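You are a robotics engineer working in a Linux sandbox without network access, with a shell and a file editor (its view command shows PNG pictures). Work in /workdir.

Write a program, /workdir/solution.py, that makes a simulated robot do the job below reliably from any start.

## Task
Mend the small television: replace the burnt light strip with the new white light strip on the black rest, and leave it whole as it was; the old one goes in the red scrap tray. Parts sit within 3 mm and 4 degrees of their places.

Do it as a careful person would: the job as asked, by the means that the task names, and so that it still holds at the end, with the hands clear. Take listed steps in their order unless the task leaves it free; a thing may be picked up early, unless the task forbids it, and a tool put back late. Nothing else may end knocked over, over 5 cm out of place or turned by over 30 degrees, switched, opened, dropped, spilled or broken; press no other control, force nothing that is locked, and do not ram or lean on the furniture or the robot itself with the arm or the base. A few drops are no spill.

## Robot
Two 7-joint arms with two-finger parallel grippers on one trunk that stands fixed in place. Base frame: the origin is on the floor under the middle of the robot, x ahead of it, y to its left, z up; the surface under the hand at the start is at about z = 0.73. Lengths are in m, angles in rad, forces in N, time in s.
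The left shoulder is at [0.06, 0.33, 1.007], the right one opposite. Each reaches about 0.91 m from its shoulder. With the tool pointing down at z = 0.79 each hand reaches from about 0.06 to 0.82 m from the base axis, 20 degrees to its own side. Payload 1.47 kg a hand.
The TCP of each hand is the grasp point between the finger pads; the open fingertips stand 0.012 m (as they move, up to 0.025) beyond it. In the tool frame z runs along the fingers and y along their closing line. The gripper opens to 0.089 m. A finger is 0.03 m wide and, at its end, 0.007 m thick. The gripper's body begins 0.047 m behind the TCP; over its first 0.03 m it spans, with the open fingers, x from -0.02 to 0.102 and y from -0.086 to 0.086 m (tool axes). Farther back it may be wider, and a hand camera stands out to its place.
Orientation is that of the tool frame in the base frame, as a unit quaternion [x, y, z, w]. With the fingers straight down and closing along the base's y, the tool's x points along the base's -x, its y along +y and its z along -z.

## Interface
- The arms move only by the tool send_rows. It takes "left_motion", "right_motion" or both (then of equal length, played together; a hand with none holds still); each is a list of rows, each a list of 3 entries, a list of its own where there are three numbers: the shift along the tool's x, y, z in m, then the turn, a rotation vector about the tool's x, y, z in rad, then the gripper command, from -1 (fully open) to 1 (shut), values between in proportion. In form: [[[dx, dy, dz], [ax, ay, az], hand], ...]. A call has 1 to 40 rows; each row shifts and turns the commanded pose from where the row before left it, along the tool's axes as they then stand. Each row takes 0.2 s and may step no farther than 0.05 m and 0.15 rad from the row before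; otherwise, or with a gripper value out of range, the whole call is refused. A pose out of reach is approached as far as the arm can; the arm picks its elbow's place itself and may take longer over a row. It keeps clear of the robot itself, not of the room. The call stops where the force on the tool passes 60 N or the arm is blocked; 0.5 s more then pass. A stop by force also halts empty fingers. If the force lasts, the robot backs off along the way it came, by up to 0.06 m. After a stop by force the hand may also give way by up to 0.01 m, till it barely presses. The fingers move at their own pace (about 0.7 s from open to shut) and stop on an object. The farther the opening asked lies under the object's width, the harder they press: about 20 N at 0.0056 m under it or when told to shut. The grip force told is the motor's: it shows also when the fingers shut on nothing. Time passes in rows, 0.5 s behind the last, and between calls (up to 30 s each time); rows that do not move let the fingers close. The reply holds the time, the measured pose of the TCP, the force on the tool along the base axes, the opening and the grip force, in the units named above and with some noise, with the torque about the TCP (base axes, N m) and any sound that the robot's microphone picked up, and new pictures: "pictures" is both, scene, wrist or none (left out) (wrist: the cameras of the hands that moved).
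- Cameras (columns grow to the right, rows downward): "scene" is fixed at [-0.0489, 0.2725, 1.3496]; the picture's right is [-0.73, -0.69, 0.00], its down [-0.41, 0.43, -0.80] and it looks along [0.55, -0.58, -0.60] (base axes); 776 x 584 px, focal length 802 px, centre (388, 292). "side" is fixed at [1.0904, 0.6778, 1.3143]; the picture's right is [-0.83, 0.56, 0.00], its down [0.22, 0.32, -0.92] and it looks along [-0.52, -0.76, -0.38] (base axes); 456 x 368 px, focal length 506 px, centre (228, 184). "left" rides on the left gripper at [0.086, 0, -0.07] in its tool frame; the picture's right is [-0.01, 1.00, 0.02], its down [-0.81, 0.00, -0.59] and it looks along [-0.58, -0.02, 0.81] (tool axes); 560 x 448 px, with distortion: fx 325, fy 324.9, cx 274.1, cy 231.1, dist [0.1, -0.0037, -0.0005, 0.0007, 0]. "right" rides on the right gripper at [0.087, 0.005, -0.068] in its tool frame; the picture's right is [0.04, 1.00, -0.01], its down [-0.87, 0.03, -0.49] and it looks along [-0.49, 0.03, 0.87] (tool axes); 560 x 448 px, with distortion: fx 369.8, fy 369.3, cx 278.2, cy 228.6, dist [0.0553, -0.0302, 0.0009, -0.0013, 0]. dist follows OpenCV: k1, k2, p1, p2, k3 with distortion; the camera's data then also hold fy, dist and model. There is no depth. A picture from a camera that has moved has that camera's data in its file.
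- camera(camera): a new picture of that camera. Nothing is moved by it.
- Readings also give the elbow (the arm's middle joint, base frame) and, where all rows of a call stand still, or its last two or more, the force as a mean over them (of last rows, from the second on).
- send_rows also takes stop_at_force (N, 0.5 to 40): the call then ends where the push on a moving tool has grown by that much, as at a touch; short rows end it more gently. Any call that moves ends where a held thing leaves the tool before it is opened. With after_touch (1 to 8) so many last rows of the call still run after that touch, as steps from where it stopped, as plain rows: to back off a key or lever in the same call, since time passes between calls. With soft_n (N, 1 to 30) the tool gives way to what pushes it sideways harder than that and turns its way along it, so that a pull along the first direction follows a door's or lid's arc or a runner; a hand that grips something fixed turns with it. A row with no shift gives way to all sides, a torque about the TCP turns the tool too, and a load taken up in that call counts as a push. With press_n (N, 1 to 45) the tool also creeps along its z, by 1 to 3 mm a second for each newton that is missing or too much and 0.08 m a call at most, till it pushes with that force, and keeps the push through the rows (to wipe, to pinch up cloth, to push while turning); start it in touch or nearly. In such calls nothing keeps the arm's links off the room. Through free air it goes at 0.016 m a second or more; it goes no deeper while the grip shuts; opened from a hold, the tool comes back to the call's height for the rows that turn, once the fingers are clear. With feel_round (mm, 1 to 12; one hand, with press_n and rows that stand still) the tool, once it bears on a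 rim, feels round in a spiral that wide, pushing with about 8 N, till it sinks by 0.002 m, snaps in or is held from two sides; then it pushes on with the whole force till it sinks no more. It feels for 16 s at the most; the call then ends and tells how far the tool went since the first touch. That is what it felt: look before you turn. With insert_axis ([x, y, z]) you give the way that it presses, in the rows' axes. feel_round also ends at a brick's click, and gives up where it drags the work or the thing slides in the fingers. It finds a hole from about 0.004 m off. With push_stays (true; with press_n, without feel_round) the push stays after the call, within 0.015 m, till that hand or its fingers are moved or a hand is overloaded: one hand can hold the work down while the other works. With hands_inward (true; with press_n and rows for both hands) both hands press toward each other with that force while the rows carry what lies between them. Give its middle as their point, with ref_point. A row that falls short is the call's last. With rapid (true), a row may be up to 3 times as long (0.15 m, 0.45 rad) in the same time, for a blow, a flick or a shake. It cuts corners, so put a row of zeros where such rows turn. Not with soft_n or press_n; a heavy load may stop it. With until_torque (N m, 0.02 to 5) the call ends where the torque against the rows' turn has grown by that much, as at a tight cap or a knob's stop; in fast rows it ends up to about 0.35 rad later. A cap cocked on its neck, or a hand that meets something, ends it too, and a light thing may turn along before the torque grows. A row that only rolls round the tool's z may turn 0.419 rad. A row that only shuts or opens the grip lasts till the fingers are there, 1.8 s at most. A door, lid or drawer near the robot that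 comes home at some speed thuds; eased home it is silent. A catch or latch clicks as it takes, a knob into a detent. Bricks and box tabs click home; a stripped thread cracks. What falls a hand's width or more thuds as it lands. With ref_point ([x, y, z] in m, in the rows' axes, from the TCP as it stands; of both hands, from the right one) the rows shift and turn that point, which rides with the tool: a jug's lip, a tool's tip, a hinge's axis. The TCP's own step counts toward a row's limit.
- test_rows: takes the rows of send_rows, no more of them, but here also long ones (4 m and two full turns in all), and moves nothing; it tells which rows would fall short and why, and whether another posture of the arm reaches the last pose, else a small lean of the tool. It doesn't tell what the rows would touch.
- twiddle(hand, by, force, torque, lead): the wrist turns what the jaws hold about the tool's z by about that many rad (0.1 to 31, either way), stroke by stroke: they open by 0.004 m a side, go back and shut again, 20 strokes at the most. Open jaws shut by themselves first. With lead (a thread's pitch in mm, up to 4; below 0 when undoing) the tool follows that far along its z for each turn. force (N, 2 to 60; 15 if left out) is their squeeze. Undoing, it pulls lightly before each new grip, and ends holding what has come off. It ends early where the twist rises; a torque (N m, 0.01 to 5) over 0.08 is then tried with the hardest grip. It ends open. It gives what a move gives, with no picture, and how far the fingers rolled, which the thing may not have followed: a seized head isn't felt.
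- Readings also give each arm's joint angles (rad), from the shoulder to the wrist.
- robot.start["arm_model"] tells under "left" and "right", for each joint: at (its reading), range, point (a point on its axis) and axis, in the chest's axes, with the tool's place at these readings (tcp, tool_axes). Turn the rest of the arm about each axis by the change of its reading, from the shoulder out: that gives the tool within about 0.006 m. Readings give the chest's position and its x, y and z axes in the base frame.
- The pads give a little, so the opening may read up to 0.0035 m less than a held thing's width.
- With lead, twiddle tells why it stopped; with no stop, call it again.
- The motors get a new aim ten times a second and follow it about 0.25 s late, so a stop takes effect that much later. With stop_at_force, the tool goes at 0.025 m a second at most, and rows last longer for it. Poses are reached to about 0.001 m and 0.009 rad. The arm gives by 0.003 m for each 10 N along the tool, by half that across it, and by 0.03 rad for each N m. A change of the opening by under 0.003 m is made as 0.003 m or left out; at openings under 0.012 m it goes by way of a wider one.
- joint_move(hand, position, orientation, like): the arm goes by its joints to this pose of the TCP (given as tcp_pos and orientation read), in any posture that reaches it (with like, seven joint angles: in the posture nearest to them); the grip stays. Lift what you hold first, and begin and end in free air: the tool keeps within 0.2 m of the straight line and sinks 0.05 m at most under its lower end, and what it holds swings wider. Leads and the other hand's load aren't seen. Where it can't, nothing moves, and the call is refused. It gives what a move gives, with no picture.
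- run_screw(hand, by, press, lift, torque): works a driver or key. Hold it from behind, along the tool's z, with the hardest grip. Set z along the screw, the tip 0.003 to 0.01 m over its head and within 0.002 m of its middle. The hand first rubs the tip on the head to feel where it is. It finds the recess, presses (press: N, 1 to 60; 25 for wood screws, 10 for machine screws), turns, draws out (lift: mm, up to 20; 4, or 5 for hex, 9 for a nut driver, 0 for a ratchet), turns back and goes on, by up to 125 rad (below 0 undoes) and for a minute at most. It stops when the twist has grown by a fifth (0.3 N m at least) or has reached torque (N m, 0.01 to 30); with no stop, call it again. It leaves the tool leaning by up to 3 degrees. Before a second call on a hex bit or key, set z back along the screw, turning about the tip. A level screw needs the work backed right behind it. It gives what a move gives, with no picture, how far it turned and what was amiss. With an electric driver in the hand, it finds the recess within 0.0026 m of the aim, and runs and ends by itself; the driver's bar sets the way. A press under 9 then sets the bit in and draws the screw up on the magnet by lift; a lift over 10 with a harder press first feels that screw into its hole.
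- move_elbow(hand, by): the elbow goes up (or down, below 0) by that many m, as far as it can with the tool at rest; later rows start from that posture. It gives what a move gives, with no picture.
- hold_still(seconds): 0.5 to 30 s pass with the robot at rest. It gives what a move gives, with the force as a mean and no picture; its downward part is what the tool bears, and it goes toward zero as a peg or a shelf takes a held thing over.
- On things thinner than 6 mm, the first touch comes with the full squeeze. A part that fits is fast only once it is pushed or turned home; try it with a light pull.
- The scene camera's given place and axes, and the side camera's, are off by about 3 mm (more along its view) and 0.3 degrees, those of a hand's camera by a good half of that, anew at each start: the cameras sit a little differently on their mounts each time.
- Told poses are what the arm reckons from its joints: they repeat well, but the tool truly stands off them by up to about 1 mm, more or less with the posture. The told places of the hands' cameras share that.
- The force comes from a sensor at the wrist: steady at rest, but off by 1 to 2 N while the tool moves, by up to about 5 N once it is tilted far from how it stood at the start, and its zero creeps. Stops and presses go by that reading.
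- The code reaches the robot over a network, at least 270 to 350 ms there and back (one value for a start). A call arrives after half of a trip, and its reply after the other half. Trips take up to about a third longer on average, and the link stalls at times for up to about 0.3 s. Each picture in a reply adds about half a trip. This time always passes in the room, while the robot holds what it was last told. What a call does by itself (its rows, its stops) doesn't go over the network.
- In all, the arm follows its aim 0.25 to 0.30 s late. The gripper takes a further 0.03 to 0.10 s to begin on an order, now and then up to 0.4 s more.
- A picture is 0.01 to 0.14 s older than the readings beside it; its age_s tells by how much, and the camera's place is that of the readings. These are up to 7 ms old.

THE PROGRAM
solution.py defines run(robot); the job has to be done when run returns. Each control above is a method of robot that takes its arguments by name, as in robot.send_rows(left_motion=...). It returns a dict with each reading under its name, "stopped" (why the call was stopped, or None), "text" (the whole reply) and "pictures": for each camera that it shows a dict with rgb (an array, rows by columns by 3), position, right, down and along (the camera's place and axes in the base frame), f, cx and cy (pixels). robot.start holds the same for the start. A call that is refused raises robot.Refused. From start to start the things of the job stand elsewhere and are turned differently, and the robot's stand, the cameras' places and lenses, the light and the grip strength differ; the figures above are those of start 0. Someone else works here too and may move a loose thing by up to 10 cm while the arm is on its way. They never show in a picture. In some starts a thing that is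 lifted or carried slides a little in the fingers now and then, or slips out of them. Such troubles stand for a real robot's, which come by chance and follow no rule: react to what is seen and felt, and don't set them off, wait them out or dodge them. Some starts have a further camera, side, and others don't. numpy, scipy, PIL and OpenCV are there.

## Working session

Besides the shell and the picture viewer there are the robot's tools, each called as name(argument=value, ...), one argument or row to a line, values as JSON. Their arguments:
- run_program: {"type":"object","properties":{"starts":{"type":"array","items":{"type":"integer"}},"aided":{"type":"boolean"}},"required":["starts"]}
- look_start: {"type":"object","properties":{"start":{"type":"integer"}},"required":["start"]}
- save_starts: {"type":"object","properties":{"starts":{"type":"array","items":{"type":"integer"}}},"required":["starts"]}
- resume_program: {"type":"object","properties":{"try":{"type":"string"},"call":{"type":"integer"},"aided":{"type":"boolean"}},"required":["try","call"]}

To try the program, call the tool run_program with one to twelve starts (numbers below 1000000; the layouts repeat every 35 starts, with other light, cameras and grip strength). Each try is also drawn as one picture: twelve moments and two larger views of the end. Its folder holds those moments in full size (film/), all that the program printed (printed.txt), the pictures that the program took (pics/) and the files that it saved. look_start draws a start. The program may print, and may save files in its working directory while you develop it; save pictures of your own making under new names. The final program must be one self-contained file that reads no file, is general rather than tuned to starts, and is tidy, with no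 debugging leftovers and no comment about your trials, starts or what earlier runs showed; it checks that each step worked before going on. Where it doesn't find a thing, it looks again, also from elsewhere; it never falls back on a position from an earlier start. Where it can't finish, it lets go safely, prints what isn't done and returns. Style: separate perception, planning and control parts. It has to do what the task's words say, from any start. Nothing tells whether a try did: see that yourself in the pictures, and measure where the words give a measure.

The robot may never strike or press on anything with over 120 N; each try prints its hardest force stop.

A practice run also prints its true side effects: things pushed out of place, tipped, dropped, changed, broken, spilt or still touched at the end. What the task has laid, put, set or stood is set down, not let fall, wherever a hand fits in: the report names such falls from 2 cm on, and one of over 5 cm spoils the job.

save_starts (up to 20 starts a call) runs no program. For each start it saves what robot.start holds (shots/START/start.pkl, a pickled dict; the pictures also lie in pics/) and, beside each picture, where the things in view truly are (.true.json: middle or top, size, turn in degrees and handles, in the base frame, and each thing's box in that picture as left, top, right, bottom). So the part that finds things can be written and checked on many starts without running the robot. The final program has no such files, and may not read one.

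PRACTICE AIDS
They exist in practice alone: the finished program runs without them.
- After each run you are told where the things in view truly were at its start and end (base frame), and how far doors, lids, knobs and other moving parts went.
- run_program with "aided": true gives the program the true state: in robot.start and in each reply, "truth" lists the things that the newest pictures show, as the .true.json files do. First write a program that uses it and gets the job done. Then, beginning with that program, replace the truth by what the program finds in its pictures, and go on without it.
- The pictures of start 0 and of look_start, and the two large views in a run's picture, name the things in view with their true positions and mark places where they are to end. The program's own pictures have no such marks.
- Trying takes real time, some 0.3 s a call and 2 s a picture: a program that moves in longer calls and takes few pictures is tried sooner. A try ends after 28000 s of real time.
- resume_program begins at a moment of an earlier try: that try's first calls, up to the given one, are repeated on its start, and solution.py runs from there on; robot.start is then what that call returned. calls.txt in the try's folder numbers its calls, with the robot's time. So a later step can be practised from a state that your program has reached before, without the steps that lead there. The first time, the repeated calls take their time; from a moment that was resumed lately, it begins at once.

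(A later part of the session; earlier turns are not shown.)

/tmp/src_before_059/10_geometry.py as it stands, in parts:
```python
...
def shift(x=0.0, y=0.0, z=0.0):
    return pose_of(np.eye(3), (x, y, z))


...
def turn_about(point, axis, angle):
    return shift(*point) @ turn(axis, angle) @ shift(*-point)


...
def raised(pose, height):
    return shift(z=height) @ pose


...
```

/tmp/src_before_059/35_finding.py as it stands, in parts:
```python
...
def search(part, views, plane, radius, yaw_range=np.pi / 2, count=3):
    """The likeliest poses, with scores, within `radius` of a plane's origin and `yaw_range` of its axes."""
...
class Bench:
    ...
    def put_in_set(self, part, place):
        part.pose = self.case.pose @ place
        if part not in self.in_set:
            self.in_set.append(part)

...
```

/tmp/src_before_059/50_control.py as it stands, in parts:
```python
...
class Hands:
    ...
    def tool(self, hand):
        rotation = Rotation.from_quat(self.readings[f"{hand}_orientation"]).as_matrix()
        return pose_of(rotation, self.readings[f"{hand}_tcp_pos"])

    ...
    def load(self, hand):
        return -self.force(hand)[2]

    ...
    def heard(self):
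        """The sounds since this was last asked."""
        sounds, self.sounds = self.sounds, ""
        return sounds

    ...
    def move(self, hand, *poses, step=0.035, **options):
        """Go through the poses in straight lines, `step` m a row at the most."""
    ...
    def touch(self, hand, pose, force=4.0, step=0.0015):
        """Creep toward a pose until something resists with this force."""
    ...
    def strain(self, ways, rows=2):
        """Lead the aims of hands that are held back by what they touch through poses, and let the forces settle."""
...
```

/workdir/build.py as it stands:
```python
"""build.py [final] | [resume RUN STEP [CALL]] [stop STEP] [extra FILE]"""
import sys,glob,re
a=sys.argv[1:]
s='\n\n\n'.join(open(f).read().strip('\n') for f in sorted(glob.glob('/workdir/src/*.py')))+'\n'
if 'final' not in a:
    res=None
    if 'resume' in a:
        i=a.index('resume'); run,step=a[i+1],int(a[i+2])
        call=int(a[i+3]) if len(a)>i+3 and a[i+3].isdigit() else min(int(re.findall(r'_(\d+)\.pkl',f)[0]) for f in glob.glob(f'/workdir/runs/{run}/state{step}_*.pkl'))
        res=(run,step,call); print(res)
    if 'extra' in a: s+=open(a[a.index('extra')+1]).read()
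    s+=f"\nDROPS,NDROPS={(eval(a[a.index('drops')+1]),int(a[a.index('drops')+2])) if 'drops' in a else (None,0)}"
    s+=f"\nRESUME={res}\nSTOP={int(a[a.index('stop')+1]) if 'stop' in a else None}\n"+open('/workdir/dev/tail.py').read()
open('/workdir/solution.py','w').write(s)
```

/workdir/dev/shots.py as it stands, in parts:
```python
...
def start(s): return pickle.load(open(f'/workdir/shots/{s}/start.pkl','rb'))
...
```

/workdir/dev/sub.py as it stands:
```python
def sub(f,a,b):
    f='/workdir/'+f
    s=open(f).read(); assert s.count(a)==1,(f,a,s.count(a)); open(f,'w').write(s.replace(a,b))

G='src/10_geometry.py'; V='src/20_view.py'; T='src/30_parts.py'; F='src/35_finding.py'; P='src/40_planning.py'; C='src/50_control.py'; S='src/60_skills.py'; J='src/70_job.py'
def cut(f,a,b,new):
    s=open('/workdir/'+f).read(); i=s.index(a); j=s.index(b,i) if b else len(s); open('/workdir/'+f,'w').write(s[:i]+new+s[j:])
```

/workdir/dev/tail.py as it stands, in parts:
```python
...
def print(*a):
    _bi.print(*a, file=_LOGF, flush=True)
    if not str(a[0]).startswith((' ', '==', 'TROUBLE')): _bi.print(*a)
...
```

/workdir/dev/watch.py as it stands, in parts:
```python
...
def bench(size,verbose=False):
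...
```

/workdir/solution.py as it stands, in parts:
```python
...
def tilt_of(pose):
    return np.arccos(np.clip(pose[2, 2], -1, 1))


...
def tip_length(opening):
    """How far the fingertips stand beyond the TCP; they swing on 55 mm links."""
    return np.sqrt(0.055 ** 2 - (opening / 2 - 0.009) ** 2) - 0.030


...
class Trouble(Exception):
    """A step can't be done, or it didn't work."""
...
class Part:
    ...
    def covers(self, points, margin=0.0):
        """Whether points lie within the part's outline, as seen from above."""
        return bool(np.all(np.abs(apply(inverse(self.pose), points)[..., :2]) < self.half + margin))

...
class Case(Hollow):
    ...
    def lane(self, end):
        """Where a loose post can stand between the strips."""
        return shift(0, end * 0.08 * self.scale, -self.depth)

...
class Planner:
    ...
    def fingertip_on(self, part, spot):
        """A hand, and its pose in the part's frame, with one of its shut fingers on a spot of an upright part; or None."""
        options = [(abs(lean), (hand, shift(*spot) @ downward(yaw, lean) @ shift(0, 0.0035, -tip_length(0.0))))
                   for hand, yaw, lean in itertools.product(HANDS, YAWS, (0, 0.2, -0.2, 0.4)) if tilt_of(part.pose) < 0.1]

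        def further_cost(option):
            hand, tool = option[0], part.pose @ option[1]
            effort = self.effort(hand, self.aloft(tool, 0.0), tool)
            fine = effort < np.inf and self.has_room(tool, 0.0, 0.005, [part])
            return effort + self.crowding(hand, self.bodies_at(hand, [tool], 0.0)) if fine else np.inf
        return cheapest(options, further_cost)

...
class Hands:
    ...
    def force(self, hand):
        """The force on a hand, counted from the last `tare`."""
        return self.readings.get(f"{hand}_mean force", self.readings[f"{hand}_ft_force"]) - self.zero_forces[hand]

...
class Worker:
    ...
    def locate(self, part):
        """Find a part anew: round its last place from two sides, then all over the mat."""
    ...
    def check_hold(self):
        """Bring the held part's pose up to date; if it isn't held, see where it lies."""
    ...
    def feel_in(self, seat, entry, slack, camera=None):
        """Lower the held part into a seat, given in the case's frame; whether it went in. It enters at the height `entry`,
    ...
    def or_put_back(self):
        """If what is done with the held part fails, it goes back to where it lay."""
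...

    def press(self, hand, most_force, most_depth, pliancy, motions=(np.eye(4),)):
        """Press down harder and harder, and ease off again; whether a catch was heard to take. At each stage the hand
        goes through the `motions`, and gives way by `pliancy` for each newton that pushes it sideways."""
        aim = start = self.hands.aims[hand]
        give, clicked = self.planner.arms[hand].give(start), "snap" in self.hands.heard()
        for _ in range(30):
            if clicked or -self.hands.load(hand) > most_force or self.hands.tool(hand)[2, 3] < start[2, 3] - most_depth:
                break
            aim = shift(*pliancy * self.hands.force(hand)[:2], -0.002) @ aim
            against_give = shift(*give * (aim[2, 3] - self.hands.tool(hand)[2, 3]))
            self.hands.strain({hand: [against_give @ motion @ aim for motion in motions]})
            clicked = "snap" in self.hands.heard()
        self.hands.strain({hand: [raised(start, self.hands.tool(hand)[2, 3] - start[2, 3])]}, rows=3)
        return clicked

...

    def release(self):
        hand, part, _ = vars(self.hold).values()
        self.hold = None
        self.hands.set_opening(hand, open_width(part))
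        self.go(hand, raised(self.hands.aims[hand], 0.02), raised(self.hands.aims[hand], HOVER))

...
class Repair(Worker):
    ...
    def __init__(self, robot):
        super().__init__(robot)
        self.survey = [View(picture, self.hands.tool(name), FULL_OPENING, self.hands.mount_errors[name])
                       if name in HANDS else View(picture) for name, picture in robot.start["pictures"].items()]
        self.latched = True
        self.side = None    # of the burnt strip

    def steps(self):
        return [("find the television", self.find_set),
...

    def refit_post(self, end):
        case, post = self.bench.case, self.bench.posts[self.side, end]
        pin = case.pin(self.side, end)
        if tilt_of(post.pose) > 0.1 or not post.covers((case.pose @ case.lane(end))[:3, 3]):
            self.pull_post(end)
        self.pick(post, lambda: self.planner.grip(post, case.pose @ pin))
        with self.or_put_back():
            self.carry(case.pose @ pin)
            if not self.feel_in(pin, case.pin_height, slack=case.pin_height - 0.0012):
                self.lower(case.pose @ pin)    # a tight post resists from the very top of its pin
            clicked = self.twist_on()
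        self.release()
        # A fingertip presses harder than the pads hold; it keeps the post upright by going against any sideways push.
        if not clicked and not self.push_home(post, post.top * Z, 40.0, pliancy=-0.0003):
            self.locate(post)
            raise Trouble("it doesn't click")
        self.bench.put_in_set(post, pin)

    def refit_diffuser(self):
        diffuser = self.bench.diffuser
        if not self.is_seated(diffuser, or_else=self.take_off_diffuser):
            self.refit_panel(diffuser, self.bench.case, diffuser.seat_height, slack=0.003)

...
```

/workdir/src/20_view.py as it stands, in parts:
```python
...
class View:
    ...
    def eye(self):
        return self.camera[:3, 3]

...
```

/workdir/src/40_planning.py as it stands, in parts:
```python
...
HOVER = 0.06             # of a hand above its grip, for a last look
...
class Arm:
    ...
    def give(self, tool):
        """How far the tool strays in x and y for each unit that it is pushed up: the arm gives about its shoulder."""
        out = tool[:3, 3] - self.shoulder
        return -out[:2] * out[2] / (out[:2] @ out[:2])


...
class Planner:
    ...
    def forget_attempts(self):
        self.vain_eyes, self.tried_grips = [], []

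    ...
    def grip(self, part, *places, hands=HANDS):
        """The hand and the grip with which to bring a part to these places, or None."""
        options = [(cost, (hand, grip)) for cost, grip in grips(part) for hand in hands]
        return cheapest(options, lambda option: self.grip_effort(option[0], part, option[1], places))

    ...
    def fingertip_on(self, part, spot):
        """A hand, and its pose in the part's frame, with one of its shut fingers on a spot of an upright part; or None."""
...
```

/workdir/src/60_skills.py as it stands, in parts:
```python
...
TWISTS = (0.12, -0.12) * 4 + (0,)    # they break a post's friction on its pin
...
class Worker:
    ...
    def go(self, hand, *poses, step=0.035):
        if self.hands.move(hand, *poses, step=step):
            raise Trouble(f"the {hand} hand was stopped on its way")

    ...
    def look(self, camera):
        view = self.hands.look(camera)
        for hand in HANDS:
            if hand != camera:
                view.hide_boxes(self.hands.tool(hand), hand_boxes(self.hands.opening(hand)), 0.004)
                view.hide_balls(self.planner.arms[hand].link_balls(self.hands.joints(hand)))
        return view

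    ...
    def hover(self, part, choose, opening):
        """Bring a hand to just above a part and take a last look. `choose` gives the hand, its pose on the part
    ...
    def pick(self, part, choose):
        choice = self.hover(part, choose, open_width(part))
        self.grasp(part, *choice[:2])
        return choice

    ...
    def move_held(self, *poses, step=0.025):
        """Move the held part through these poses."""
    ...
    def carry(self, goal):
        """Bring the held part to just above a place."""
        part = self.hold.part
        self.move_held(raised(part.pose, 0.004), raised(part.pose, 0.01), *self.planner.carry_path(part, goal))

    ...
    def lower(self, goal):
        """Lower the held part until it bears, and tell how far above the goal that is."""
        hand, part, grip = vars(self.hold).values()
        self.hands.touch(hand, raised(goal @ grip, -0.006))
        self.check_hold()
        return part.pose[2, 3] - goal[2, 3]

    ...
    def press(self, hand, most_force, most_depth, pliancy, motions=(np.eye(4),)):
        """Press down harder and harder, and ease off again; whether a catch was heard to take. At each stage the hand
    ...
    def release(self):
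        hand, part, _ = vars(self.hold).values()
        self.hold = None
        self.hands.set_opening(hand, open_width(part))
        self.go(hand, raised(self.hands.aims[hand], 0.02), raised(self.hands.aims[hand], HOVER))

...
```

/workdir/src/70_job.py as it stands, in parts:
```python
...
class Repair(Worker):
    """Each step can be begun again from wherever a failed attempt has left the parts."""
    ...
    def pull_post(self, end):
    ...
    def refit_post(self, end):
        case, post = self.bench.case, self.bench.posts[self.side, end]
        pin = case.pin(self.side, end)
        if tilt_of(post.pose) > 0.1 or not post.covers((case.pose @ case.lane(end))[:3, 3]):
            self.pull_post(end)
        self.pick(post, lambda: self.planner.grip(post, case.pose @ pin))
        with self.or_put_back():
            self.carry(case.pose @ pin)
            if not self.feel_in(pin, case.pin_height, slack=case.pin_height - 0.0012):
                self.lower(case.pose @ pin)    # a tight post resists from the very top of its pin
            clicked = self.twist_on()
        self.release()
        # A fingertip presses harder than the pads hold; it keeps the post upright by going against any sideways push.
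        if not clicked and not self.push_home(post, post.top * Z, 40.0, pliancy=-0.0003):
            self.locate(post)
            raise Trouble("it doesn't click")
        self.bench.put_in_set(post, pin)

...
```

```bash
cd /workdir && cat > /tmp/x.py <<'E'

def _straddle(self, post, opening, pliancy, twisting, off):
    spot = 0.0157 * post.scale * Z
    hand, pose = self.hover(post, lambda: self.planner.fingertip_on(post, spot), opening)
    target = post.pose @ pose @ shift(off[0], -0.0035 + off[1])
    self.go(hand, raised(target, 0.014))
    self.hands.touch(hand, raised(target, -0.008))
    twists = [turn_about(post.pose[:3, 3], Z, angle) for angle in TWISTS] if twisting else [np.eye(4)]
    clicked = self.press(hand, 40.0, 0.01, pliancy, twists)
    self.hands.move(hand, raised(target, HOVER))
    return clicked

def _trials(self, end):
    case = self.bench.case
    for k, (opening, off) in enumerate([(0.008, (0, 0)), (0.008, (0, 0)), (0.008, (0, 0.001)), (0.008, (0.001, -0.001)), (0.008, (0, 0)), (0.008, (0, 0))]):
        end = (1, -1)[k % 2]
        post, pin = self.bench.posts[self.side, end], case.pin(self.side, end)
        self.planner.forget_attempts()
        if k >= 2:
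            self.pull_post(end)
            self.planner.forget_attempts()
        self.pick(post, lambda: self.planner.grip(post, case.pose @ pin))
        self.carry(case.pose @ pin)
        self.move_held(raised(case.pose @ pin, 0.011), step=0.005)
        self.lower(case.pose @ pin)
        self.release()
        ok = _straddle(self, post, opening, 0.0, True, off)
        print("TRIAL", k, opening, off, ok)
        if not ok:
            self.look("right"); raise SystemExit
        self.bench.put_in_set(post, pin)
    raise SystemExit
Repair.refit_post = _trials
E
python build.py resume 053_start734 9 145 extra /tmp/x.py
```

```text
('053_start734', 9, 145)
```

resume_program(
  try="053_start734",
  call=145,
  aided=true,
)

```text
start 734: the program ran to its end; ended at 394 s after 30 calls; force stops 0; side effects: none; picture: runs/061_start734/film.png
truly, at the start (base frame, m): small television case middle [0.63, 0.034, 0.741], turned -77.0 degrees; white light strip middle [0.451, 0.074, 0.738], turned 101.0 degrees; silver-framed screen middle [0.63, 0.034, 0.77], turned -77.0 degrees; scrap top [0.545, -0.265, 0.725], turned -79.0 degrees; red scrap tray middle [0.545, -0.265, 0.732], turned -79.0 degrees; black rest middle [0.449, 0.063, 0.727], turned -73.0 degrees
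truly, at the end (base frame, m): small television case middle [0.629, 0.034, 0.741], turned -78.0 degrees; white light strip middle [0.668, 0.043, 0.738], turned -78.0 degrees; white light strip middle [0.59, 0.026, 0.738], turned 102.0 degrees; white diffuser panel middle [0.563, 0.325, 0.76], turned -3.0 degrees; silver-framed screen middle [0.564, 0.325, 0.736], turned -3.0 degrees; blue support post middle [0.657, 0.088, 0.745], turned -78.0 degrees; blue support post middle [0.678, -0.003, 0.745], turned -78.0 degrees; blue support post middle [0.572, 0.083, 0.742], turned -167.0 degrees; blue support post middle [0.648, -0.047, 0.743], turned -78.0 degrees; burnt light strip middle [0.545, -0.265, 0.73], turned -79.0 degrees; scrap top [0.546, -0.265, 0.725], turned -79.0 degrees; black rest middle [0.449, 0.063, 0.727], turned -73.0 degrees; red valve middle [0.702, 0.533, 0.762], turned -104.0 degrees; tall glass valve middle [0.763, 0.539, 0.779], turned -114.0 degrees; black metal valve middle [0.696, 0.592, 0.761], turned -44.0 degrees; backlight leaflet middle [0.855, -0.04, 0.844], turned -86.0 degrees
TRIAL 0 0.008 (0, 0) False
END call 175 t393 cpu 1
```

```bash
cd /workdir && cat > dev/strokes.py <<'E'
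import sys,re,glob,numpy as np
for d in sorted(glob.glob('/workdir/runs/%s*'%sys.argv[1])):
    cur=[];step=0
    def flush():
        global cur
        if cur: print(d[-12:],' '.join(cur))
        cur=[]
    for l in open(d+'/log.txt'):
        m=re.match(r'== step (\d+)',l)
        if m: step=int(m[1])
        if step not in (9,10): continue
        m=re.search(r'send_ ([lr])(\d+) t\d+ p(\[.*?\]) F(\[.*?\]) w(\S+)',l)
        if l.startswith(('TRIAL','TROUBLE')): flush(); print(l.strip())
        if not m: continue
        p,f=np.array(eval(m[3])),np.array(eval(m[4]))
        if 'touch' in l: flush(); p0=p
        elif m[2] in('21','5') and (f[2]>2 or cur or 'snap' in l) and 'pop' not in l:
            if not cur: cur.append(m[1]+' w'+m[5])
            cur.append('%.0f/%.1f@%.1f%s%s'%(f[2],np.hypot(*f[:2]),1000*(p0-p)[2],'!'*('snap' in l),'STOP'*('stopped' in l)))
        else: flush()
    flush()
E
python dev/strokes.py 061
```

```text
061_start734 r w0.0082 3/0.6@1.0 4/0.8@1.6 5/1.4@2.7 0/0.2@8.6 3/0.3@8.5 5/0.3@8.4 7/0.3@8.7 9/0.8@9.3 11/1.8@9.8 10/1.5@11.1
TRIAL 0 0.008 (0, 0) False
```

```bash
cd /workdir && python - <<'E'
s=open('/tmp/x.py').read()
import re
s=re.sub(r"enumerate\(\[.*\]\)\:","enumerate([(0.0, (0, 0.0025))] * 8):",s)
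s=s.replace("0.0157 * post.scale * Z","post.top * Z").replace("opening, 0.0, True, off","opening, -0.0003, False, off")
open('/tmp/x.py','w').write(s)
E
python build.py resume 053_start734 9 145 extra /tmp/x.py
```

```text
('053_start734', 9, 145)
```

resume_program(
  try="053_start734",
  call=145,
  aided=true,
)

```text
start 734: the program ran to its end; ended at 697 s after 204 calls; force stops 1, the hardest at 78 N; side effects: none; picture: runs/062_start734/film.png
truly, at the start (base frame, m): small television case middle [0.63, 0.034, 0.741], turned -77.0 degrees; white light strip middle [0.451, 0.074, 0.738], turned 101.0 degrees; silver-framed screen middle [0.63, 0.034, 0.77], turned -77.0 degrees; scrap top [0.545, -0.265, 0.725], turned -79.0 degrees; red scrap tray middle [0.545, -0.265, 0.732], turned -79.0 degrees; black rest middle [0.449, 0.063, 0.727], turned -73.0 degrees
truly, at the end (base frame, m): small television case middle [0.628, 0.034, 0.741], turned -78.0 degrees; white light strip middle [0.667, 0.042, 0.738], turned -78.0 degrees; white light strip middle [0.59, 0.025, 0.738], turned 102.0 degrees; white diffuser panel middle [0.563, 0.325, 0.76], turned -3.0 degrees; silver-framed screen middle [0.564, 0.325, 0.736], turned -3.0 degrees; blue support post middle [0.657, 0.088, 0.745], turned -78.0 degrees; blue support post middle [0.677, -0.003, 0.745], turned -78.0 degrees; blue support post middle [0.545, 0.079, 0.741], turned -170.0 degrees; blue support post middle [0.6, -0.02, 0.745], turned -98.0 degrees; burnt light strip middle [0.545, -0.265, 0.73], turned -79.0 degrees; scrap top [0.546, -0.265, 0.725], turned -79.0 degrees; black rest middle [0.449, 0.063, 0.727], turned -73.0 degrees; red valve middle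 [0.702, 0.533, 0.762], turned -104.0 degrees; tall glass valve middle [0.763, 0.539, 0.779], turned -114.0 degrees; black metal valve middle [0.696, 0.592, 0.761], turned -44.0 degrees; backlight leaflet middle [0.855, -0.04, 0.844], turned -86.0 degrees
TRIAL 0 0.0 (0, 0.0025) True
TRIAL 1 0.0 (0, 0.0025) True
TRIAL 2 0.0 (0, 0.0025) True
TRIAL 3 0.0 (0, 0.0025) True
TRIAL 4 0.0 (0, 0.0025) False
END call 349 t696 cpu 4
```

```bash
cd /workdir && python dev/strokes.py 062
```

```text
062_start734 r w0.0000 3/0.2@0.3 5/0.3@1.0 7/0.3@1.4 9/0.3@1.9 10/0.7@2.1 12/1.0@2.2 14/1.3@2.8 16/1.6@2.7 17/1.8@2.8 19/0.7@4.2 21/1.2@4.4 23/1.4@4.7 24/3.1@5.7 26/3.2@5.9 27/0.7@8.0!
TRIAL 0 0.0 (0, 0.0025) True
062_start734 r w0.0000 3/0.1@0.4 5/0.2@0.9 7/0.2@1.3 9/0.3@1.8 11/0.2@2.0 12/0.6@2.2 14/1.4@2.7 16/1.8@3.0 18/2.9@3.4 19/3.4@4.4 22/3.6@4.7 24/2.8@5.5 23/1.9@7.5!
TRIAL 1 0.0 (0, 0.0025) True
062_start734 r w0.0000 3/0.2@0.3 5/0.1@0.8 6/0.1@1.1 8/0.1@1.4 10/0.4@1.8 11/0.8@2.1 13/1.3@2.3 16/1.7@2.6 18/2.2@2.9 19/1.4@3.6 21/1.3@3.8 22/1.8@4.2 24/1.9@4.3 27/0.2@5.3 26/0.3@7.8!
TRIAL 2 0.0 (0, 0.0025) True
062_start734 r w0.0000 3/0.3@0.2 5/0.3@0.8 6/0.3@1.2 8/0.6@1.5 10/0.8@1.6 12/0.9@1.9 14/0.2@2.1 17/0.7@2.6 18/1.4@3.1 20/1.0@3.9 21/1.2@4.2 24/1.8@4.3 25/0.9@5.7 27/1.1@5.8 26/2.1@8.0!
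TRIAL 3 0.0 (0, 0.0025) True
062_start734 r w0.0000 3/0.1@0.4 5/0.1@0.8 7/0.2@1.2 8/0.3@1.4 11/0.8@1.9 12/1.3@2.1 14/2.0@2.6 15/2.4@2.9 18/2.4@3.1 19/1.9@3.1 20/0.8@4.5 22/3.9@6.0 24/2.7@20.4STOP
TRIAL 4 0.0 (0, 0.0025) False
```

```bash
cd /workdir && python - <<'E'
s=open('/tmp/x.py').read()
s=s.replace("    clicked = self.press(hand, 40.0, 0.01, pliancy, twists)\n","""    start = self.hands.aims[hand]; give = self.planner.arms[hand].give(start); self.hands.heard()
    self.hands.strain({hand: [shift(*-0.028 * give, -0.034) @ start]}, rows=2)
    clicked = "snap" in self.hands.heard()
    self.hands.strain({hand: [raised(start, self.hands.tool(hand)[2, 3] - start[2, 3])]}, rows=3)
""")
open('/tmp/x.py','w').write(s)
E
python build.py resume 053_start734 9 145 extra /tmp/x.py
```

```text
('053_start734', 9, 145)
```

resume_program(
  try="053_start734",
  call=145,
  aided=true,
)

```text
start 734: the program ran to its end; ended at 344 s after 21 calls; force stops 0; side effects: none; picture: runs/063_start734/film.png
truly, at the start (base frame, m): small television case middle [0.63, 0.034, 0.741], turned -77.0 degrees; white light strip middle [0.451, 0.074, 0.738], turned 101.0 degrees; silver-framed screen middle [0.63, 0.034, 0.77], turned -77.0 degrees; scrap top [0.545, -0.265, 0.725], turned -79.0 degrees; red scrap tray middle [0.545, -0.265, 0.732], turned -79.0 degrees; black rest middle [0.449, 0.063, 0.727], turned -73.0 degrees
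truly, at the end (base frame, m): small television case middle [0.629, 0.034, 0.741], turned -78.0 degrees; white light strip middle [0.667, 0.043, 0.738], turned -78.0 degrees; white light strip middle [0.59, 0.026, 0.738], turned 102.0 degrees; white diffuser panel middle [0.563, 0.325, 0.76], turned -3.0 degrees; silver-framed screen middle [0.564, 0.325, 0.736], turned -3.0 degrees; blue support post middle [0.657, 0.089, 0.745], turned -78.0 degrees; blue support post middle [0.678, -0.003, 0.745], turned -78.0 degrees; blue support post middle [0.607, 0.091, 0.741], turned -77.0 degrees; blue support post middle [0.648, -0.047, 0.743], turned -78.0 degrees; burnt light strip middle [0.545, -0.265, 0.73], turned -79.0 degrees; scrap top [0.546, -0.265, 0.725], turned -79.0 degrees; black rest middle [0.449, 0.063, 0.727], turned -73.0 degrees; red valve middle [0.702, 0.533, 0.762], turned -104.0 degrees; tall glass valve middle [0.763, 0.539, 0.779], turned -114.0 degrees; black metal valve middle [0.696, 0.592, 0.761], turned -44.0 degrees; backlight leaflet middle [0.855, -0.04, 0.844], turned -86.0 degrees
TRIAL 0 0.0 (0, 0.0025) False
END call 166 t344 cpu 1
```

```bash
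cd /workdir && python dev/strokes.py 063
```

```text
063_start734 r w0.0000 28/7.1@6.2
TRIAL 0 0.0 (0, 0.0025) False
```

```bash
cd /workdir && tail -9 runs/063_start734/log.txt | cut -c1-150; grep -n "send_ r21" runs/062_start734/log.txt | cut -c1-150 | head; python - <<'E'
import re,glob
for d in sorted(glob.glob('/workdir/runs/05[23]_*')):
    try: s=open(d+'/calls.txt').read()
    except: continue
    print(d[-12:], len(s.split('\n')), s.split('\n')[20][:200]); break
E
sed -n 20,50p runs/053_start734/log.txt | cut -c1-150
```

```text
     saw post [0.5808 0.0694 0.7412] [12.6  0.1 -0. ] size 1.0501 n38 1.00 moved [0.2 0.6 0. ] ERR [ 0.8 -2.5 -1.2] -0.4
  161 send_ r2 t335 p[0.5837, 0.0698, 0.7985] F[0.3, -0.2, 0.2] w0.0000 q3=0.06 q7=-1.11 
  162 send_ r15 t338 p[0.5837, 0.0703, 0.7857] F[0.1, -0.1, 1.1] w0.0000 q3=0.06 q7=-1.11 ['touch']
  163 send_ r5 t340 p[0.5856, 0.074, 0.7795] F[4.74, 5.31, 28.24] w0.0000 q3=0.06 q7=-1.10 
  164 send_ r6 t342 p[0.5833, 0.0697, 0.7792] F[0.15, -0.05, 0.04] w0.0000 q3=0.06 q7=-1.10 
  165 send_ r2 t344 p[0.5838, 0.0698, 0.8437] F[0.4, 0.0, -0.7] w0.0000 q3=0.07 q7=-1.11 
TRIAL 0 0.0 (0, 0.0025) False
  166 look right
END call 166 t344 cpu 1
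87:  217 send_ r21 t444 p[0.581, 0.0693, 0.7679] F[0.22, 0.01, -5.45] w0.0144 q3=0.09 q7=-1.09 
88:  218 send_ r21 t449 p[0.5812, 0.0697, 0.7707] F[0.08, -0.07, 0.57] w0.0144 q3=0.08 q7=-1.09 ['heard: pop']
144:  263 send_ r21 t534 p[0.6012, -0.0231, 0.767] F[0.78, 0.55, -5.8] w0.0144 q3=0.11 q7=-1.22 
145:  264 send_ r21 t539 p[0.6013, -0.0222, 0.771] F[0.08, 0.07, 2.5] w0.0144 q3=0.10 q7=-1.22 ['heard: pop']
203:  311 send_ r21 t626 p[0.5806, 0.0696, 0.767] F[0.17, -0.27, -5.64] w0.0144 q3=0.03 q7=-1.12 
204:  312 send_ r21 t631 p[0.5811, 0.07, 0.7706] F[0.35, -0.29, 0.19] w0.0140 q3=0.05 q7=-1.11 ['heard: pop']
052_start724 416 21 59.2 s send_rows
  7 joint l t31 p[0.5044, 0.2697, 0.8607] F[-0.2, 0.8, 0.9] w0.0000 q3=-0.02 q7=-0.79  [0.01, 0.0, 0.01]
  8 send_ l1 t32 p[0.5051, 0.2696, 0.836] F[-0.1, 1.0, 0.8] w0.0000 q3=-0.01 q7=-0.85  [-0.02, 0.01, -0.01]
  9 send_ r2 t34 p[0.5705, -0.126, 1.1532] F[-0.1, 0.68, -0.61] w0.0359 q3=-0.11 q7=-0.02  [-0.09, -0.05, -0.03]
  10 joint r t38 p[0.5274, 0.1196, 0.8621] F[0.0, 0.1, -0.1] w0.0359 q3=-0.04 q7=2.10  [0.0, 0.01, 0.01]
  11 look right
     saw screen [0.6321 0.0339 0.7846] [12.8 -0.   0.4] size 1.0501 n109 1.00 moved [2.2 1.1 2. ] ERR [ 2.1 -0.  -0.6] -0.2
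  12 send_ r2 t40 p[0.5293, 0.12, 0.8202] F[-0.6, 0.3, -0.2] w0.0359 q3=-0.03 q7=2.09  [-0.02, -0.06, 0.01]
  13 send_ r16 t44 p[0.53, 0.1203, 0.8006] F[-0.1, 0.0, 0.4] w0.0359 q3=-0.03 q7=2.09 ['touch'] [0.0, -0.01, 0.0]
  14 send_ r1 t45 p[0.5299, 0.1202, 0.8025] F[0.3, -0.2, 0.1] w0.0359 q3=-0.03 q7=2.09  [0.05, 0.04, 0.0]
  15 send_ r2 t47 p[0.5296, 0.1201, 0.8023] F[-0.28, -0.08, -0.03] w0.0144 q3=-0.03 q7=2.09  [0.02, 0.0, -0.09]
  16 send_ l1 t48 p[0.5063, 0.2708, 0.8406] F[-0.3, 1.3, 0.6] w0.0000 q3=-0.01 q7=-0.83  [-0.07, 0.0, 0.01]
  17 send_ l7 t50 p[0.5274, 0.1802, 0.7594] F[-0.2, 0.9, 0.4] w0.0000 q3=0.12 q7=-0.98  [-0.04, 0.02, -0.01]
  18 send_ l14 t53 p[0.5282, 0.1757, 0.7602] F[-0.3, 1.9, 1.0] w0.0000 q3=0.13 q7=-0.97 ['touch'] [-0.05, 0.03, -0.03]
  19 send_ l7 t56 p[0.5288, 0.1759, 0.7605] F[-0.79, 4.06, 2.16] w0.0000 q3=0.13 q7=-0.98 ['heard: pop'] [-0.08, -0.01, -0.01]
          r p[0.5309, 0.12, 0.8075] F[0.46, -3.14, -2.29] w0.0144
  20 send_ l8 t58 p[0.527, 0.1807, 0.7594] F[0.05, 1.09, 0.61] w0.0000 q3=0.12 q7=-0.98  [-0.04, 0.04, -0.03]
          r p[0.5297, 0.1203, 0.8066] F[0.49, -0.3, -1.27] w0.0144
  21 send_ l7 t60 p[0.5064, 0.2704, 0.8407] F[0.0, 1.1, 0.3] w0.0000 q3=-0.01 q7=-0.83  [-0.07, 0.02, -0.02]
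  22 send_ r31 t62 p[0.5297, 0.1205, 0.8037] F[-0.3, -0.5, 0.4] w0.0144 q3=-0.04 q7=2.09 ['touch'] [0.07, 0.01, -0.04]
     short screen 35.5
  23 send_ r2 t64 p[0.5297, 0.1206, 0.8037] F[0.04, -0.1, -0.01] w0.0359 q3=-0.04 q7=2.09  [0.02, 0.02, 0.01]
  24 send_ r3 t66 p[0.5292, 0.1201, 0.8634] F[-0.1, 0.3, -0.2] w0.0359 q3=-0.04 q7=2.09  [-0.03, 0.0, 0.0]
  25 joint r t72 p[0.6076, -0.2728, 0.9186] F[0.0, 0.0, -0.3] w0.0359 q3=-0.01 q7=1.57  [0.01, 0.01, 0.01]
  26 send_ l1 t73 p[0.5063, 0.27, 0.8734] F[-0.1, 1.1, 0.6] w0.0000 q3=-0.01 q7=-0.75  [-0.05, 0.0, -0.01]
  27 send_ l2 t75 p[0.5064, 0.27, 0.8736] F[-0.07, 1.07, 0.42] w0.0359 q3=-0.01 q7=-0.75  [-0.07, 0.01, -0.02]
  28 joint l t78 p[0.5537, 0.0161, 0.8633] F[0.0, 0.4, 0.2] w0.0359 q3=0.03 q7=-0.76  [-0.06, 0.0, 0.0]
  29 look left
     saw screen [0.6308 0.0337 0.7843] [12.4 -0.7  0.1] size 1.0501 n90 1.00 moved [-1.4 -0.3 -1.5] ERR [ 0.6 -1.3 -2. ] 0.4
  30 send_ l2 t81 p[0.5524, 0.0172, 0.8203] F[-0.1, 0.2, 0.1] w0.0359 q3=0.04 q7=-0.78  [-0.04, -0.01, 0.0]
  31 send_ l17 t85 p[0.5529, 0.016, 0.801] F[-0.6, 0.1, 0.9] w0.0359 q3=0.04 q7=-0.78 ['touch'] [-0.01, -0.03, 0.01]
  32 send_ l1 t87 p[0.5523, 0.0171, 0.8018] F[-0.1, 0.3, 0.1] w0.0359 q3=0.04 q7=-0.78  [-0.05, -0.01, 0.0]
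```

```bash
cd /workdir && cut -c1-170 runs/057_*/printed.txt; cut -c1-170 runs/056_*/printed.txt | tail -18
```

```text
a [0.5822 0.0703 0.771 ] [0.4 0.  1.3] 0.0144  [([0.581, 0.072, 0.752], 0, [0.742, 0.762])]
h0 [0.5814 0.0701 0.7708] [0.4 0.  3. ] 0.0144  
h1 [0.5821 0.0704 0.7702] [-1.4 -1.3  6. ] 0.0144  [([0.581, 0.072, 0.751], 0, [0.741, 0.761])]
h2 [0.582  0.0704 0.7702] [-1.3 -1.3  7.5] 0.0144  
h3 [0.5822 0.071  0.7686] [-3.1 -1.1  9.4] 0.0148  [([0.581, 0.073, 0.751], 7, [0.74, 0.761])]
h4 [0.5822 0.0712 0.7676] [-3.4 -0.5 10. ] 0.0144  
h5 [0.5817 0.0711 0.7645] [-2.2  0.8  9. ] 0.014  [([0.581, 0.074, 0.75], 17, [0.738, 0.762])]
h6 [0.5818 0.0712 0.7644] [-4.2 -0.2 11.8] 0.014  
h7 [0.5818 0.0712 0.7641] [-6.  -0.4 14.4] 0.014  [([0.581, 0.074, 0.75], 17, [0.738, 0.761])]
h8 [0.5819 0.0713 0.7641] [-7.2 -1.4 16.4] 0.014  
h9 [0.582  0.0713 0.7636] [-7.2 -0.1 18.1] 0.014  [([0.581, 0.074, 0.749], 18, [0.737, 0.761])]
h10 [0.5817 0.0713 0.7605] [-7.2  0.9 16.7] 0.014  
h11 [0.5818 0.0713 0.7604] [-9.1  0.8 19.7] 0.014  [([0.581, 0.075, 0.749], 20, [0.737, 0.761])]
h12 [0.5819 0.0713 0.7604] [-10.6  -0.4  22.7] 0.014  
h13 [0.5821 0.0713 0.7603] [-12.7  -0.8  25.7] 0.014  [([0.581, 0.075, 0.749], 20, [0.737, 0.761])]
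h14 [0.5822 0.0713 0.7603] [-12.8   0.2  27.9] 0.014  
h15 [0.5822 0.0716 0.7605] [-14.5  -1.1  31. ] 0.014  [([0.581, 0.075, 0.749], 20, [0.737, 0.761])]
h16 [0.5823 0.0716 0.7605] [-14.5  -0.   33. ] 0.014  
h17 [0.5825 0.0716 0.7604] [-16.1  -1.3  36.1] 0.014  [([0.582, 0.075, 0.749], 20, [0.737, 0.761])]
i [0.581  0.0697 0.8098] [ 0.1  0.1 -0.9] 0.025  [([0.575, 0.083, 0.742], 90, [0.733, 0.751])]
f [0.5812 0.0697 0.7844] [ 0.1  0.1 -0.2] 0.007  [([0.581, 0.072, 0.752], 1, [0.743, 0.762])]
g [0.582  0.0706 0.7828] [ 0.  -0.1  1.2] 0.0074  [([0.581, 0.072, 0.752], 2, [0.742, 0.762])]
h0 [0.5817 0.0693 0.7821] [ 0.1 -0.2  3.2] 0.0082  
h1 [0.5827 0.0708 0.7815] [-0.8 -0.3  5. ] 0.0082  
h2 [0.5824 0.0714 0.7812] [-0.4  0.5  6.4] 0.0086  [([0.582, 0.073, 0.751], 6, [0.74, 0.761])]
h3 [0.5825 0.0713 0.7807] [-0.9  1.   8.3] 0.0086  
h4 [0.5819 0.0711 0.7801] [-0.7  1.3 10. ] 0.009  
h5 [0.5823 0.0706 0.7799] [-1.8  1.1 12.7] 0.009  [([0.582, 0.072, 0.75], 7, [0.739, 0.761])]
h6 [0.584  0.0701 0.78  ] [-1.4  0.7 14.9] 0.0082  
h7 [0.5831 0.0705 0.7797] [ 0.5  1.  16.1] 0.0086  
h8 [0.5828 0.0713 0.7793] [-0.1  1.2 18.2] 0.009  [([0.582, 0.073, 0.749], 16, [0.737, 0.761])]
h9 [0.5816 0.0709 0.7783] [-0.4  1.4 19.3] 0.0094  
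h10 [0.5818 0.071  0.7782] [-2.2  0.8 21.8] 0.0094  
h11 [0.582  0.0709 0.7778] [-4.   0.6 24.5] 0.0094  [([0.581, 0.073, 0.748], 14, [0.736, 0.76])]
h12 [0.582  0.0707 0.7776] [-4.8  1.  26.8] 0.0094  
h13 [0.5822 0.0707 0.7774] [-5.9  0.2 28.7] 0.0094  
h14 [0.581  0.0688 0.7735] [-8.7 -2.8 28.8] 0.0113 snap [([0.58, 0.071, 0.745], 0, [0.735, 0.754])]
i [0.5812 0.0694 0.8093] [ 0.1 -0.1 -0.3] 0.0082  [([0.58, 0.071, 0.745], 0, [0.735, 0.754])]
```

```bash
cd /workdir && python - <<'E'
s=open('/tmp/x.py').read()
i=s.index("    start = self.hands.aims[hand]; give"); j=s.index("    self.hands.strain({hand: [raised(start")
s=s[:i]+"""    aim = start = self.hands.aims[hand]; give = self.planner.arms[hand].give(start); self.hands.heard(); clicked = False
    for _ in range(30):
        if clicked or -self.hands.load(hand) > 40 or self.hands.tool(hand)[2, 3] < start[2, 3] - 0.01:
            break
        aim = shift(*0.6 * (start - self.hands.tool(hand))[:2, 3], -0.002) @ aim
        self.hands.strain({hand: [shift(*give * (aim[2, 3] - self.hands.tool(hand)[2, 3])) @ aim]})
        clicked = "snap" in self.hands.heard()
"""+s[j:]
s=s.replace("] * 8)","] * 12)")
open('/tmp/x.py','w').write(s)
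E
python build.py resume 053_start734 9 145 extra /tmp/x.py
```

```text
('053_start734', 9, 145)
```

resume_program(
  try="053_start734",
  call=145,
  aided=true,
)

```text
start 734: the program ran to its end; ended at 529 s after 116 calls; force stops 0; side effects: none; picture: runs/064_start734/film.png
truly, at the start (base frame, m): small television case middle [0.63, 0.034, 0.741], turned -77.0 degrees; white light strip middle [0.451, 0.074, 0.738], turned 101.0 degrees; silver-framed screen middle [0.63, 0.034, 0.77], turned -77.0 degrees; scrap top [0.545, -0.265, 0.725], turned -79.0 degrees; red scrap tray middle [0.545, -0.265, 0.732], turned -79.0 degrees; black rest middle [0.449, 0.063, 0.727], turned -73.0 degrees
truly, at the end (base frame, m): small television case middle [0.629, 0.034, 0.741], turned -77.0 degrees; white light strip middle [0.667, 0.042, 0.738], turned -77.0 degrees; white light strip middle [0.589, 0.025, 0.738], turned 103.0 degrees; white diffuser panel middle [0.563, 0.325, 0.76], turned -3.0 degrees; silver-framed screen middle [0.564, 0.325, 0.736], turned -3.0 degrees; blue support post middle [0.657, 0.088, 0.745], turned -77.0 degrees; blue support post middle [0.677, -0.003, 0.745], turned -77.0 degrees; blue support post middle [0.607, 0.061, 0.741], turned 124.0 degrees; blue support post middle [0.6, -0.021, 0.745], turned -80.0 degrees; burnt light strip middle [0.545, -0.265, 0.73], turned -79.0 degrees; scrap top [0.546, -0.265, 0.725], turned -79.0 degrees; black rest middle [0.449, 0.063, 0.727], turned -73.0 degrees; red valve middle [0.702, 0.533, 0.762], turned -104.0 degrees; tall glass valve middle [0.763, 0.539, 0.779], turned -114.0 degrees; black metal valve middle [0.696, 0.592, 0.761], turned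 -44.0 degrees; backlight leaflet middle [0.855, -0.04, 0.844], turned -86.0 degrees
TRIAL 0 0.0 (0, 0.0025) True
TRIAL 1 0.0 (0, 0.0025) True
TRIAL 2 0.0 (0, 0.0025) False
END call 261 t528 cpu 2
```

```bash
cd /workdir && python dev/strokes.py 064 | grep -v TRIAL | cut -c23-
```

```text
 3/0.1@0.5 5/0.4@1.0 7/0.4@1.5 9/0.4@1.6 11/0.4@2.0 12/0.8@2.1 14/1.3@2.8 16/1.8@2.9 18/1.8@2.9 20/0.7@3.9 21/1.4@4.4 22/3.1@4.5 23/2.2@5.7 24/1.0@8.2!
 3/0.0@0.2 5/0.1@0.3 7/0.2@0.6 9/0.4@1.4 11/0.5@2.0 12/1.3@1.8 14/1.1@2.0 17/1.3@2.4 19/1.9@2.6 20/1.3@3.8 22/2.1@3.9 22/3.8@4.6 24/5.3@4.8 24/3.7@7.3!
 3/0.6@0.0 5/0.4@0.1 7/0.3@0.2 10/0.3@0.2 12/0.9@0.3 15/1.0@0.4 17/0.9@0.4 19/0.7@0.4 21/0.6@0.5 23/1.2@0.5 26/1.2@0.5 28/1.0@0.5 30/0.6@0.6 32/0.5@0.6 34/0.4@0.6 37/1.7@0.6 38/1.7@0.7 41/2.5@0.7
```

```bash
cd /workdir && cat > /tmp/e.py <<'E'
exec(open('/workdir/dev/sub.py').read())
cut(S,"    def press(self","    def release(",'''    def press(self, hand, most_force, steer, motions=(np.eye(4),)):
        """Press down harder and harder, and ease off again; whether a catch was heard to take.
        At each stage the hand goes as far sideways as `steer` tells, and through the `motions`."""
        aim = start = self.hands.aims[hand]
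        give, clicked = self.planner.arms[hand].give(start), "snap" in self.hands.heard()
        for _ in range(30):
            if clicked or -self.hands.load(hand) > most_force or self.hands.tool(hand)[2, 3] < start[2, 3] - 0.01:
                break
            aim = shift(*steer()[:2], -0.002) @ aim
            against_give = shift(*give * (aim[2, 3] - self.hands.tool(hand)[2, 3]))
            stopped = self.hands.strain({hand: [against_give @ motion @ aim for motion in motions]})
            clicked = "snap" in self.hands.heard()
            if stopped:
                break
        self.hands.strain({hand: [raised(start, self.hands.tool(hand)[2, 3] - start[2, 3])]}, rows=3)
        return clicked

    def twist_on(self, most_force):
        """Work the held post onto its pin, giving way sideways; whether it clicked. If not, it is eased back."""
        hand, post, _ = vars(self.hold).values()
        start, twists = self.hands.aims[hand], [turn_about(post.pose[:3, 3], Z, angle) for angle in TWISTS]
        clicked = self.press(hand, most_force, lambda: 0.0003 * self.hands.force(hand), twists)
        if not clicked:
            self.hands.strain({hand: [start]}, rows=4)
        self.check_hold()
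        return clicked

    def push_home(self, part, spot, most_force):
        """Press on a spot of a part with a fingertip, which is kept from straying; whether it clicked."""
        hand, pose = self.hover(part, lambda: self.planner.fingertip_on(part, spot), 0.0)
        target = part.pose @ pose
        self.go(hand, raised(target, 0.014))
        self.hands.touch(hand, raised(target, -0.008))
        clicked = self.press(hand, most_force, lambda: 0.6 * (target - self.hands.tool(hand))[:3, 3])
        self.hands.move(hand, raised(target, HOVER))
        return clicked

''')
sub(P,"shift(0, 0.0035, -tip_length(0.0))","shift(0, 0.0025, -tip_length(0.0))")
cut(J,"    def refit_post(","    def refit_diffuser(",'''    def refit_post(self, end):
        """A post is worked on in the fingers. If the pads keep sliding, they only set it on and a fingertip does the rest."""
        case, post = self.bench.case, self.bench.posts[self.side, end]
        pin, pads_hold = case.pin(self.side, end), self.slides < 2
        if tilt_of(post.pose) > 0.1 or not post.covers((case.pose @ case.lane(end))[:3, 3]):
            self.pull_post(end)
        self.pick(post, lambda: self.planner.grip(post, case.pose @ pin))
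        with self.or_put_back():
            self.carry(case.pose @ pin)
            if not self.feel_in(pin, case.pin_height, slack=case.pin_height - 0.0012):
                self.lower(case.pose @ pin)    # a tight post resists from the very top of its pin
            clicked = self.twist_on(30.0 if pads_hold else 5.0)
            if pads_hold and not clicked:
                self.slides += 1
                raise Trouble("it slides in the fingers")
        self.release()
        if not clicked and not self.push_home(post, post.top * Z, 40.0):
            self.locate(post)
            raise Trouble("it doesn't click")
        self.bench.put_in_set(post, pin)

''')
sub(J,"        self.side = None    # of the burnt strip\n","        self.side = None    # of the burnt strip\n        self.slides = 0     # of posts in the fingers while they were pressed on\n")
E
python /tmp/e.py && python build.py && python -m pyflakes solution.py 2>/dev/null | head
```

```text
(no output)
```

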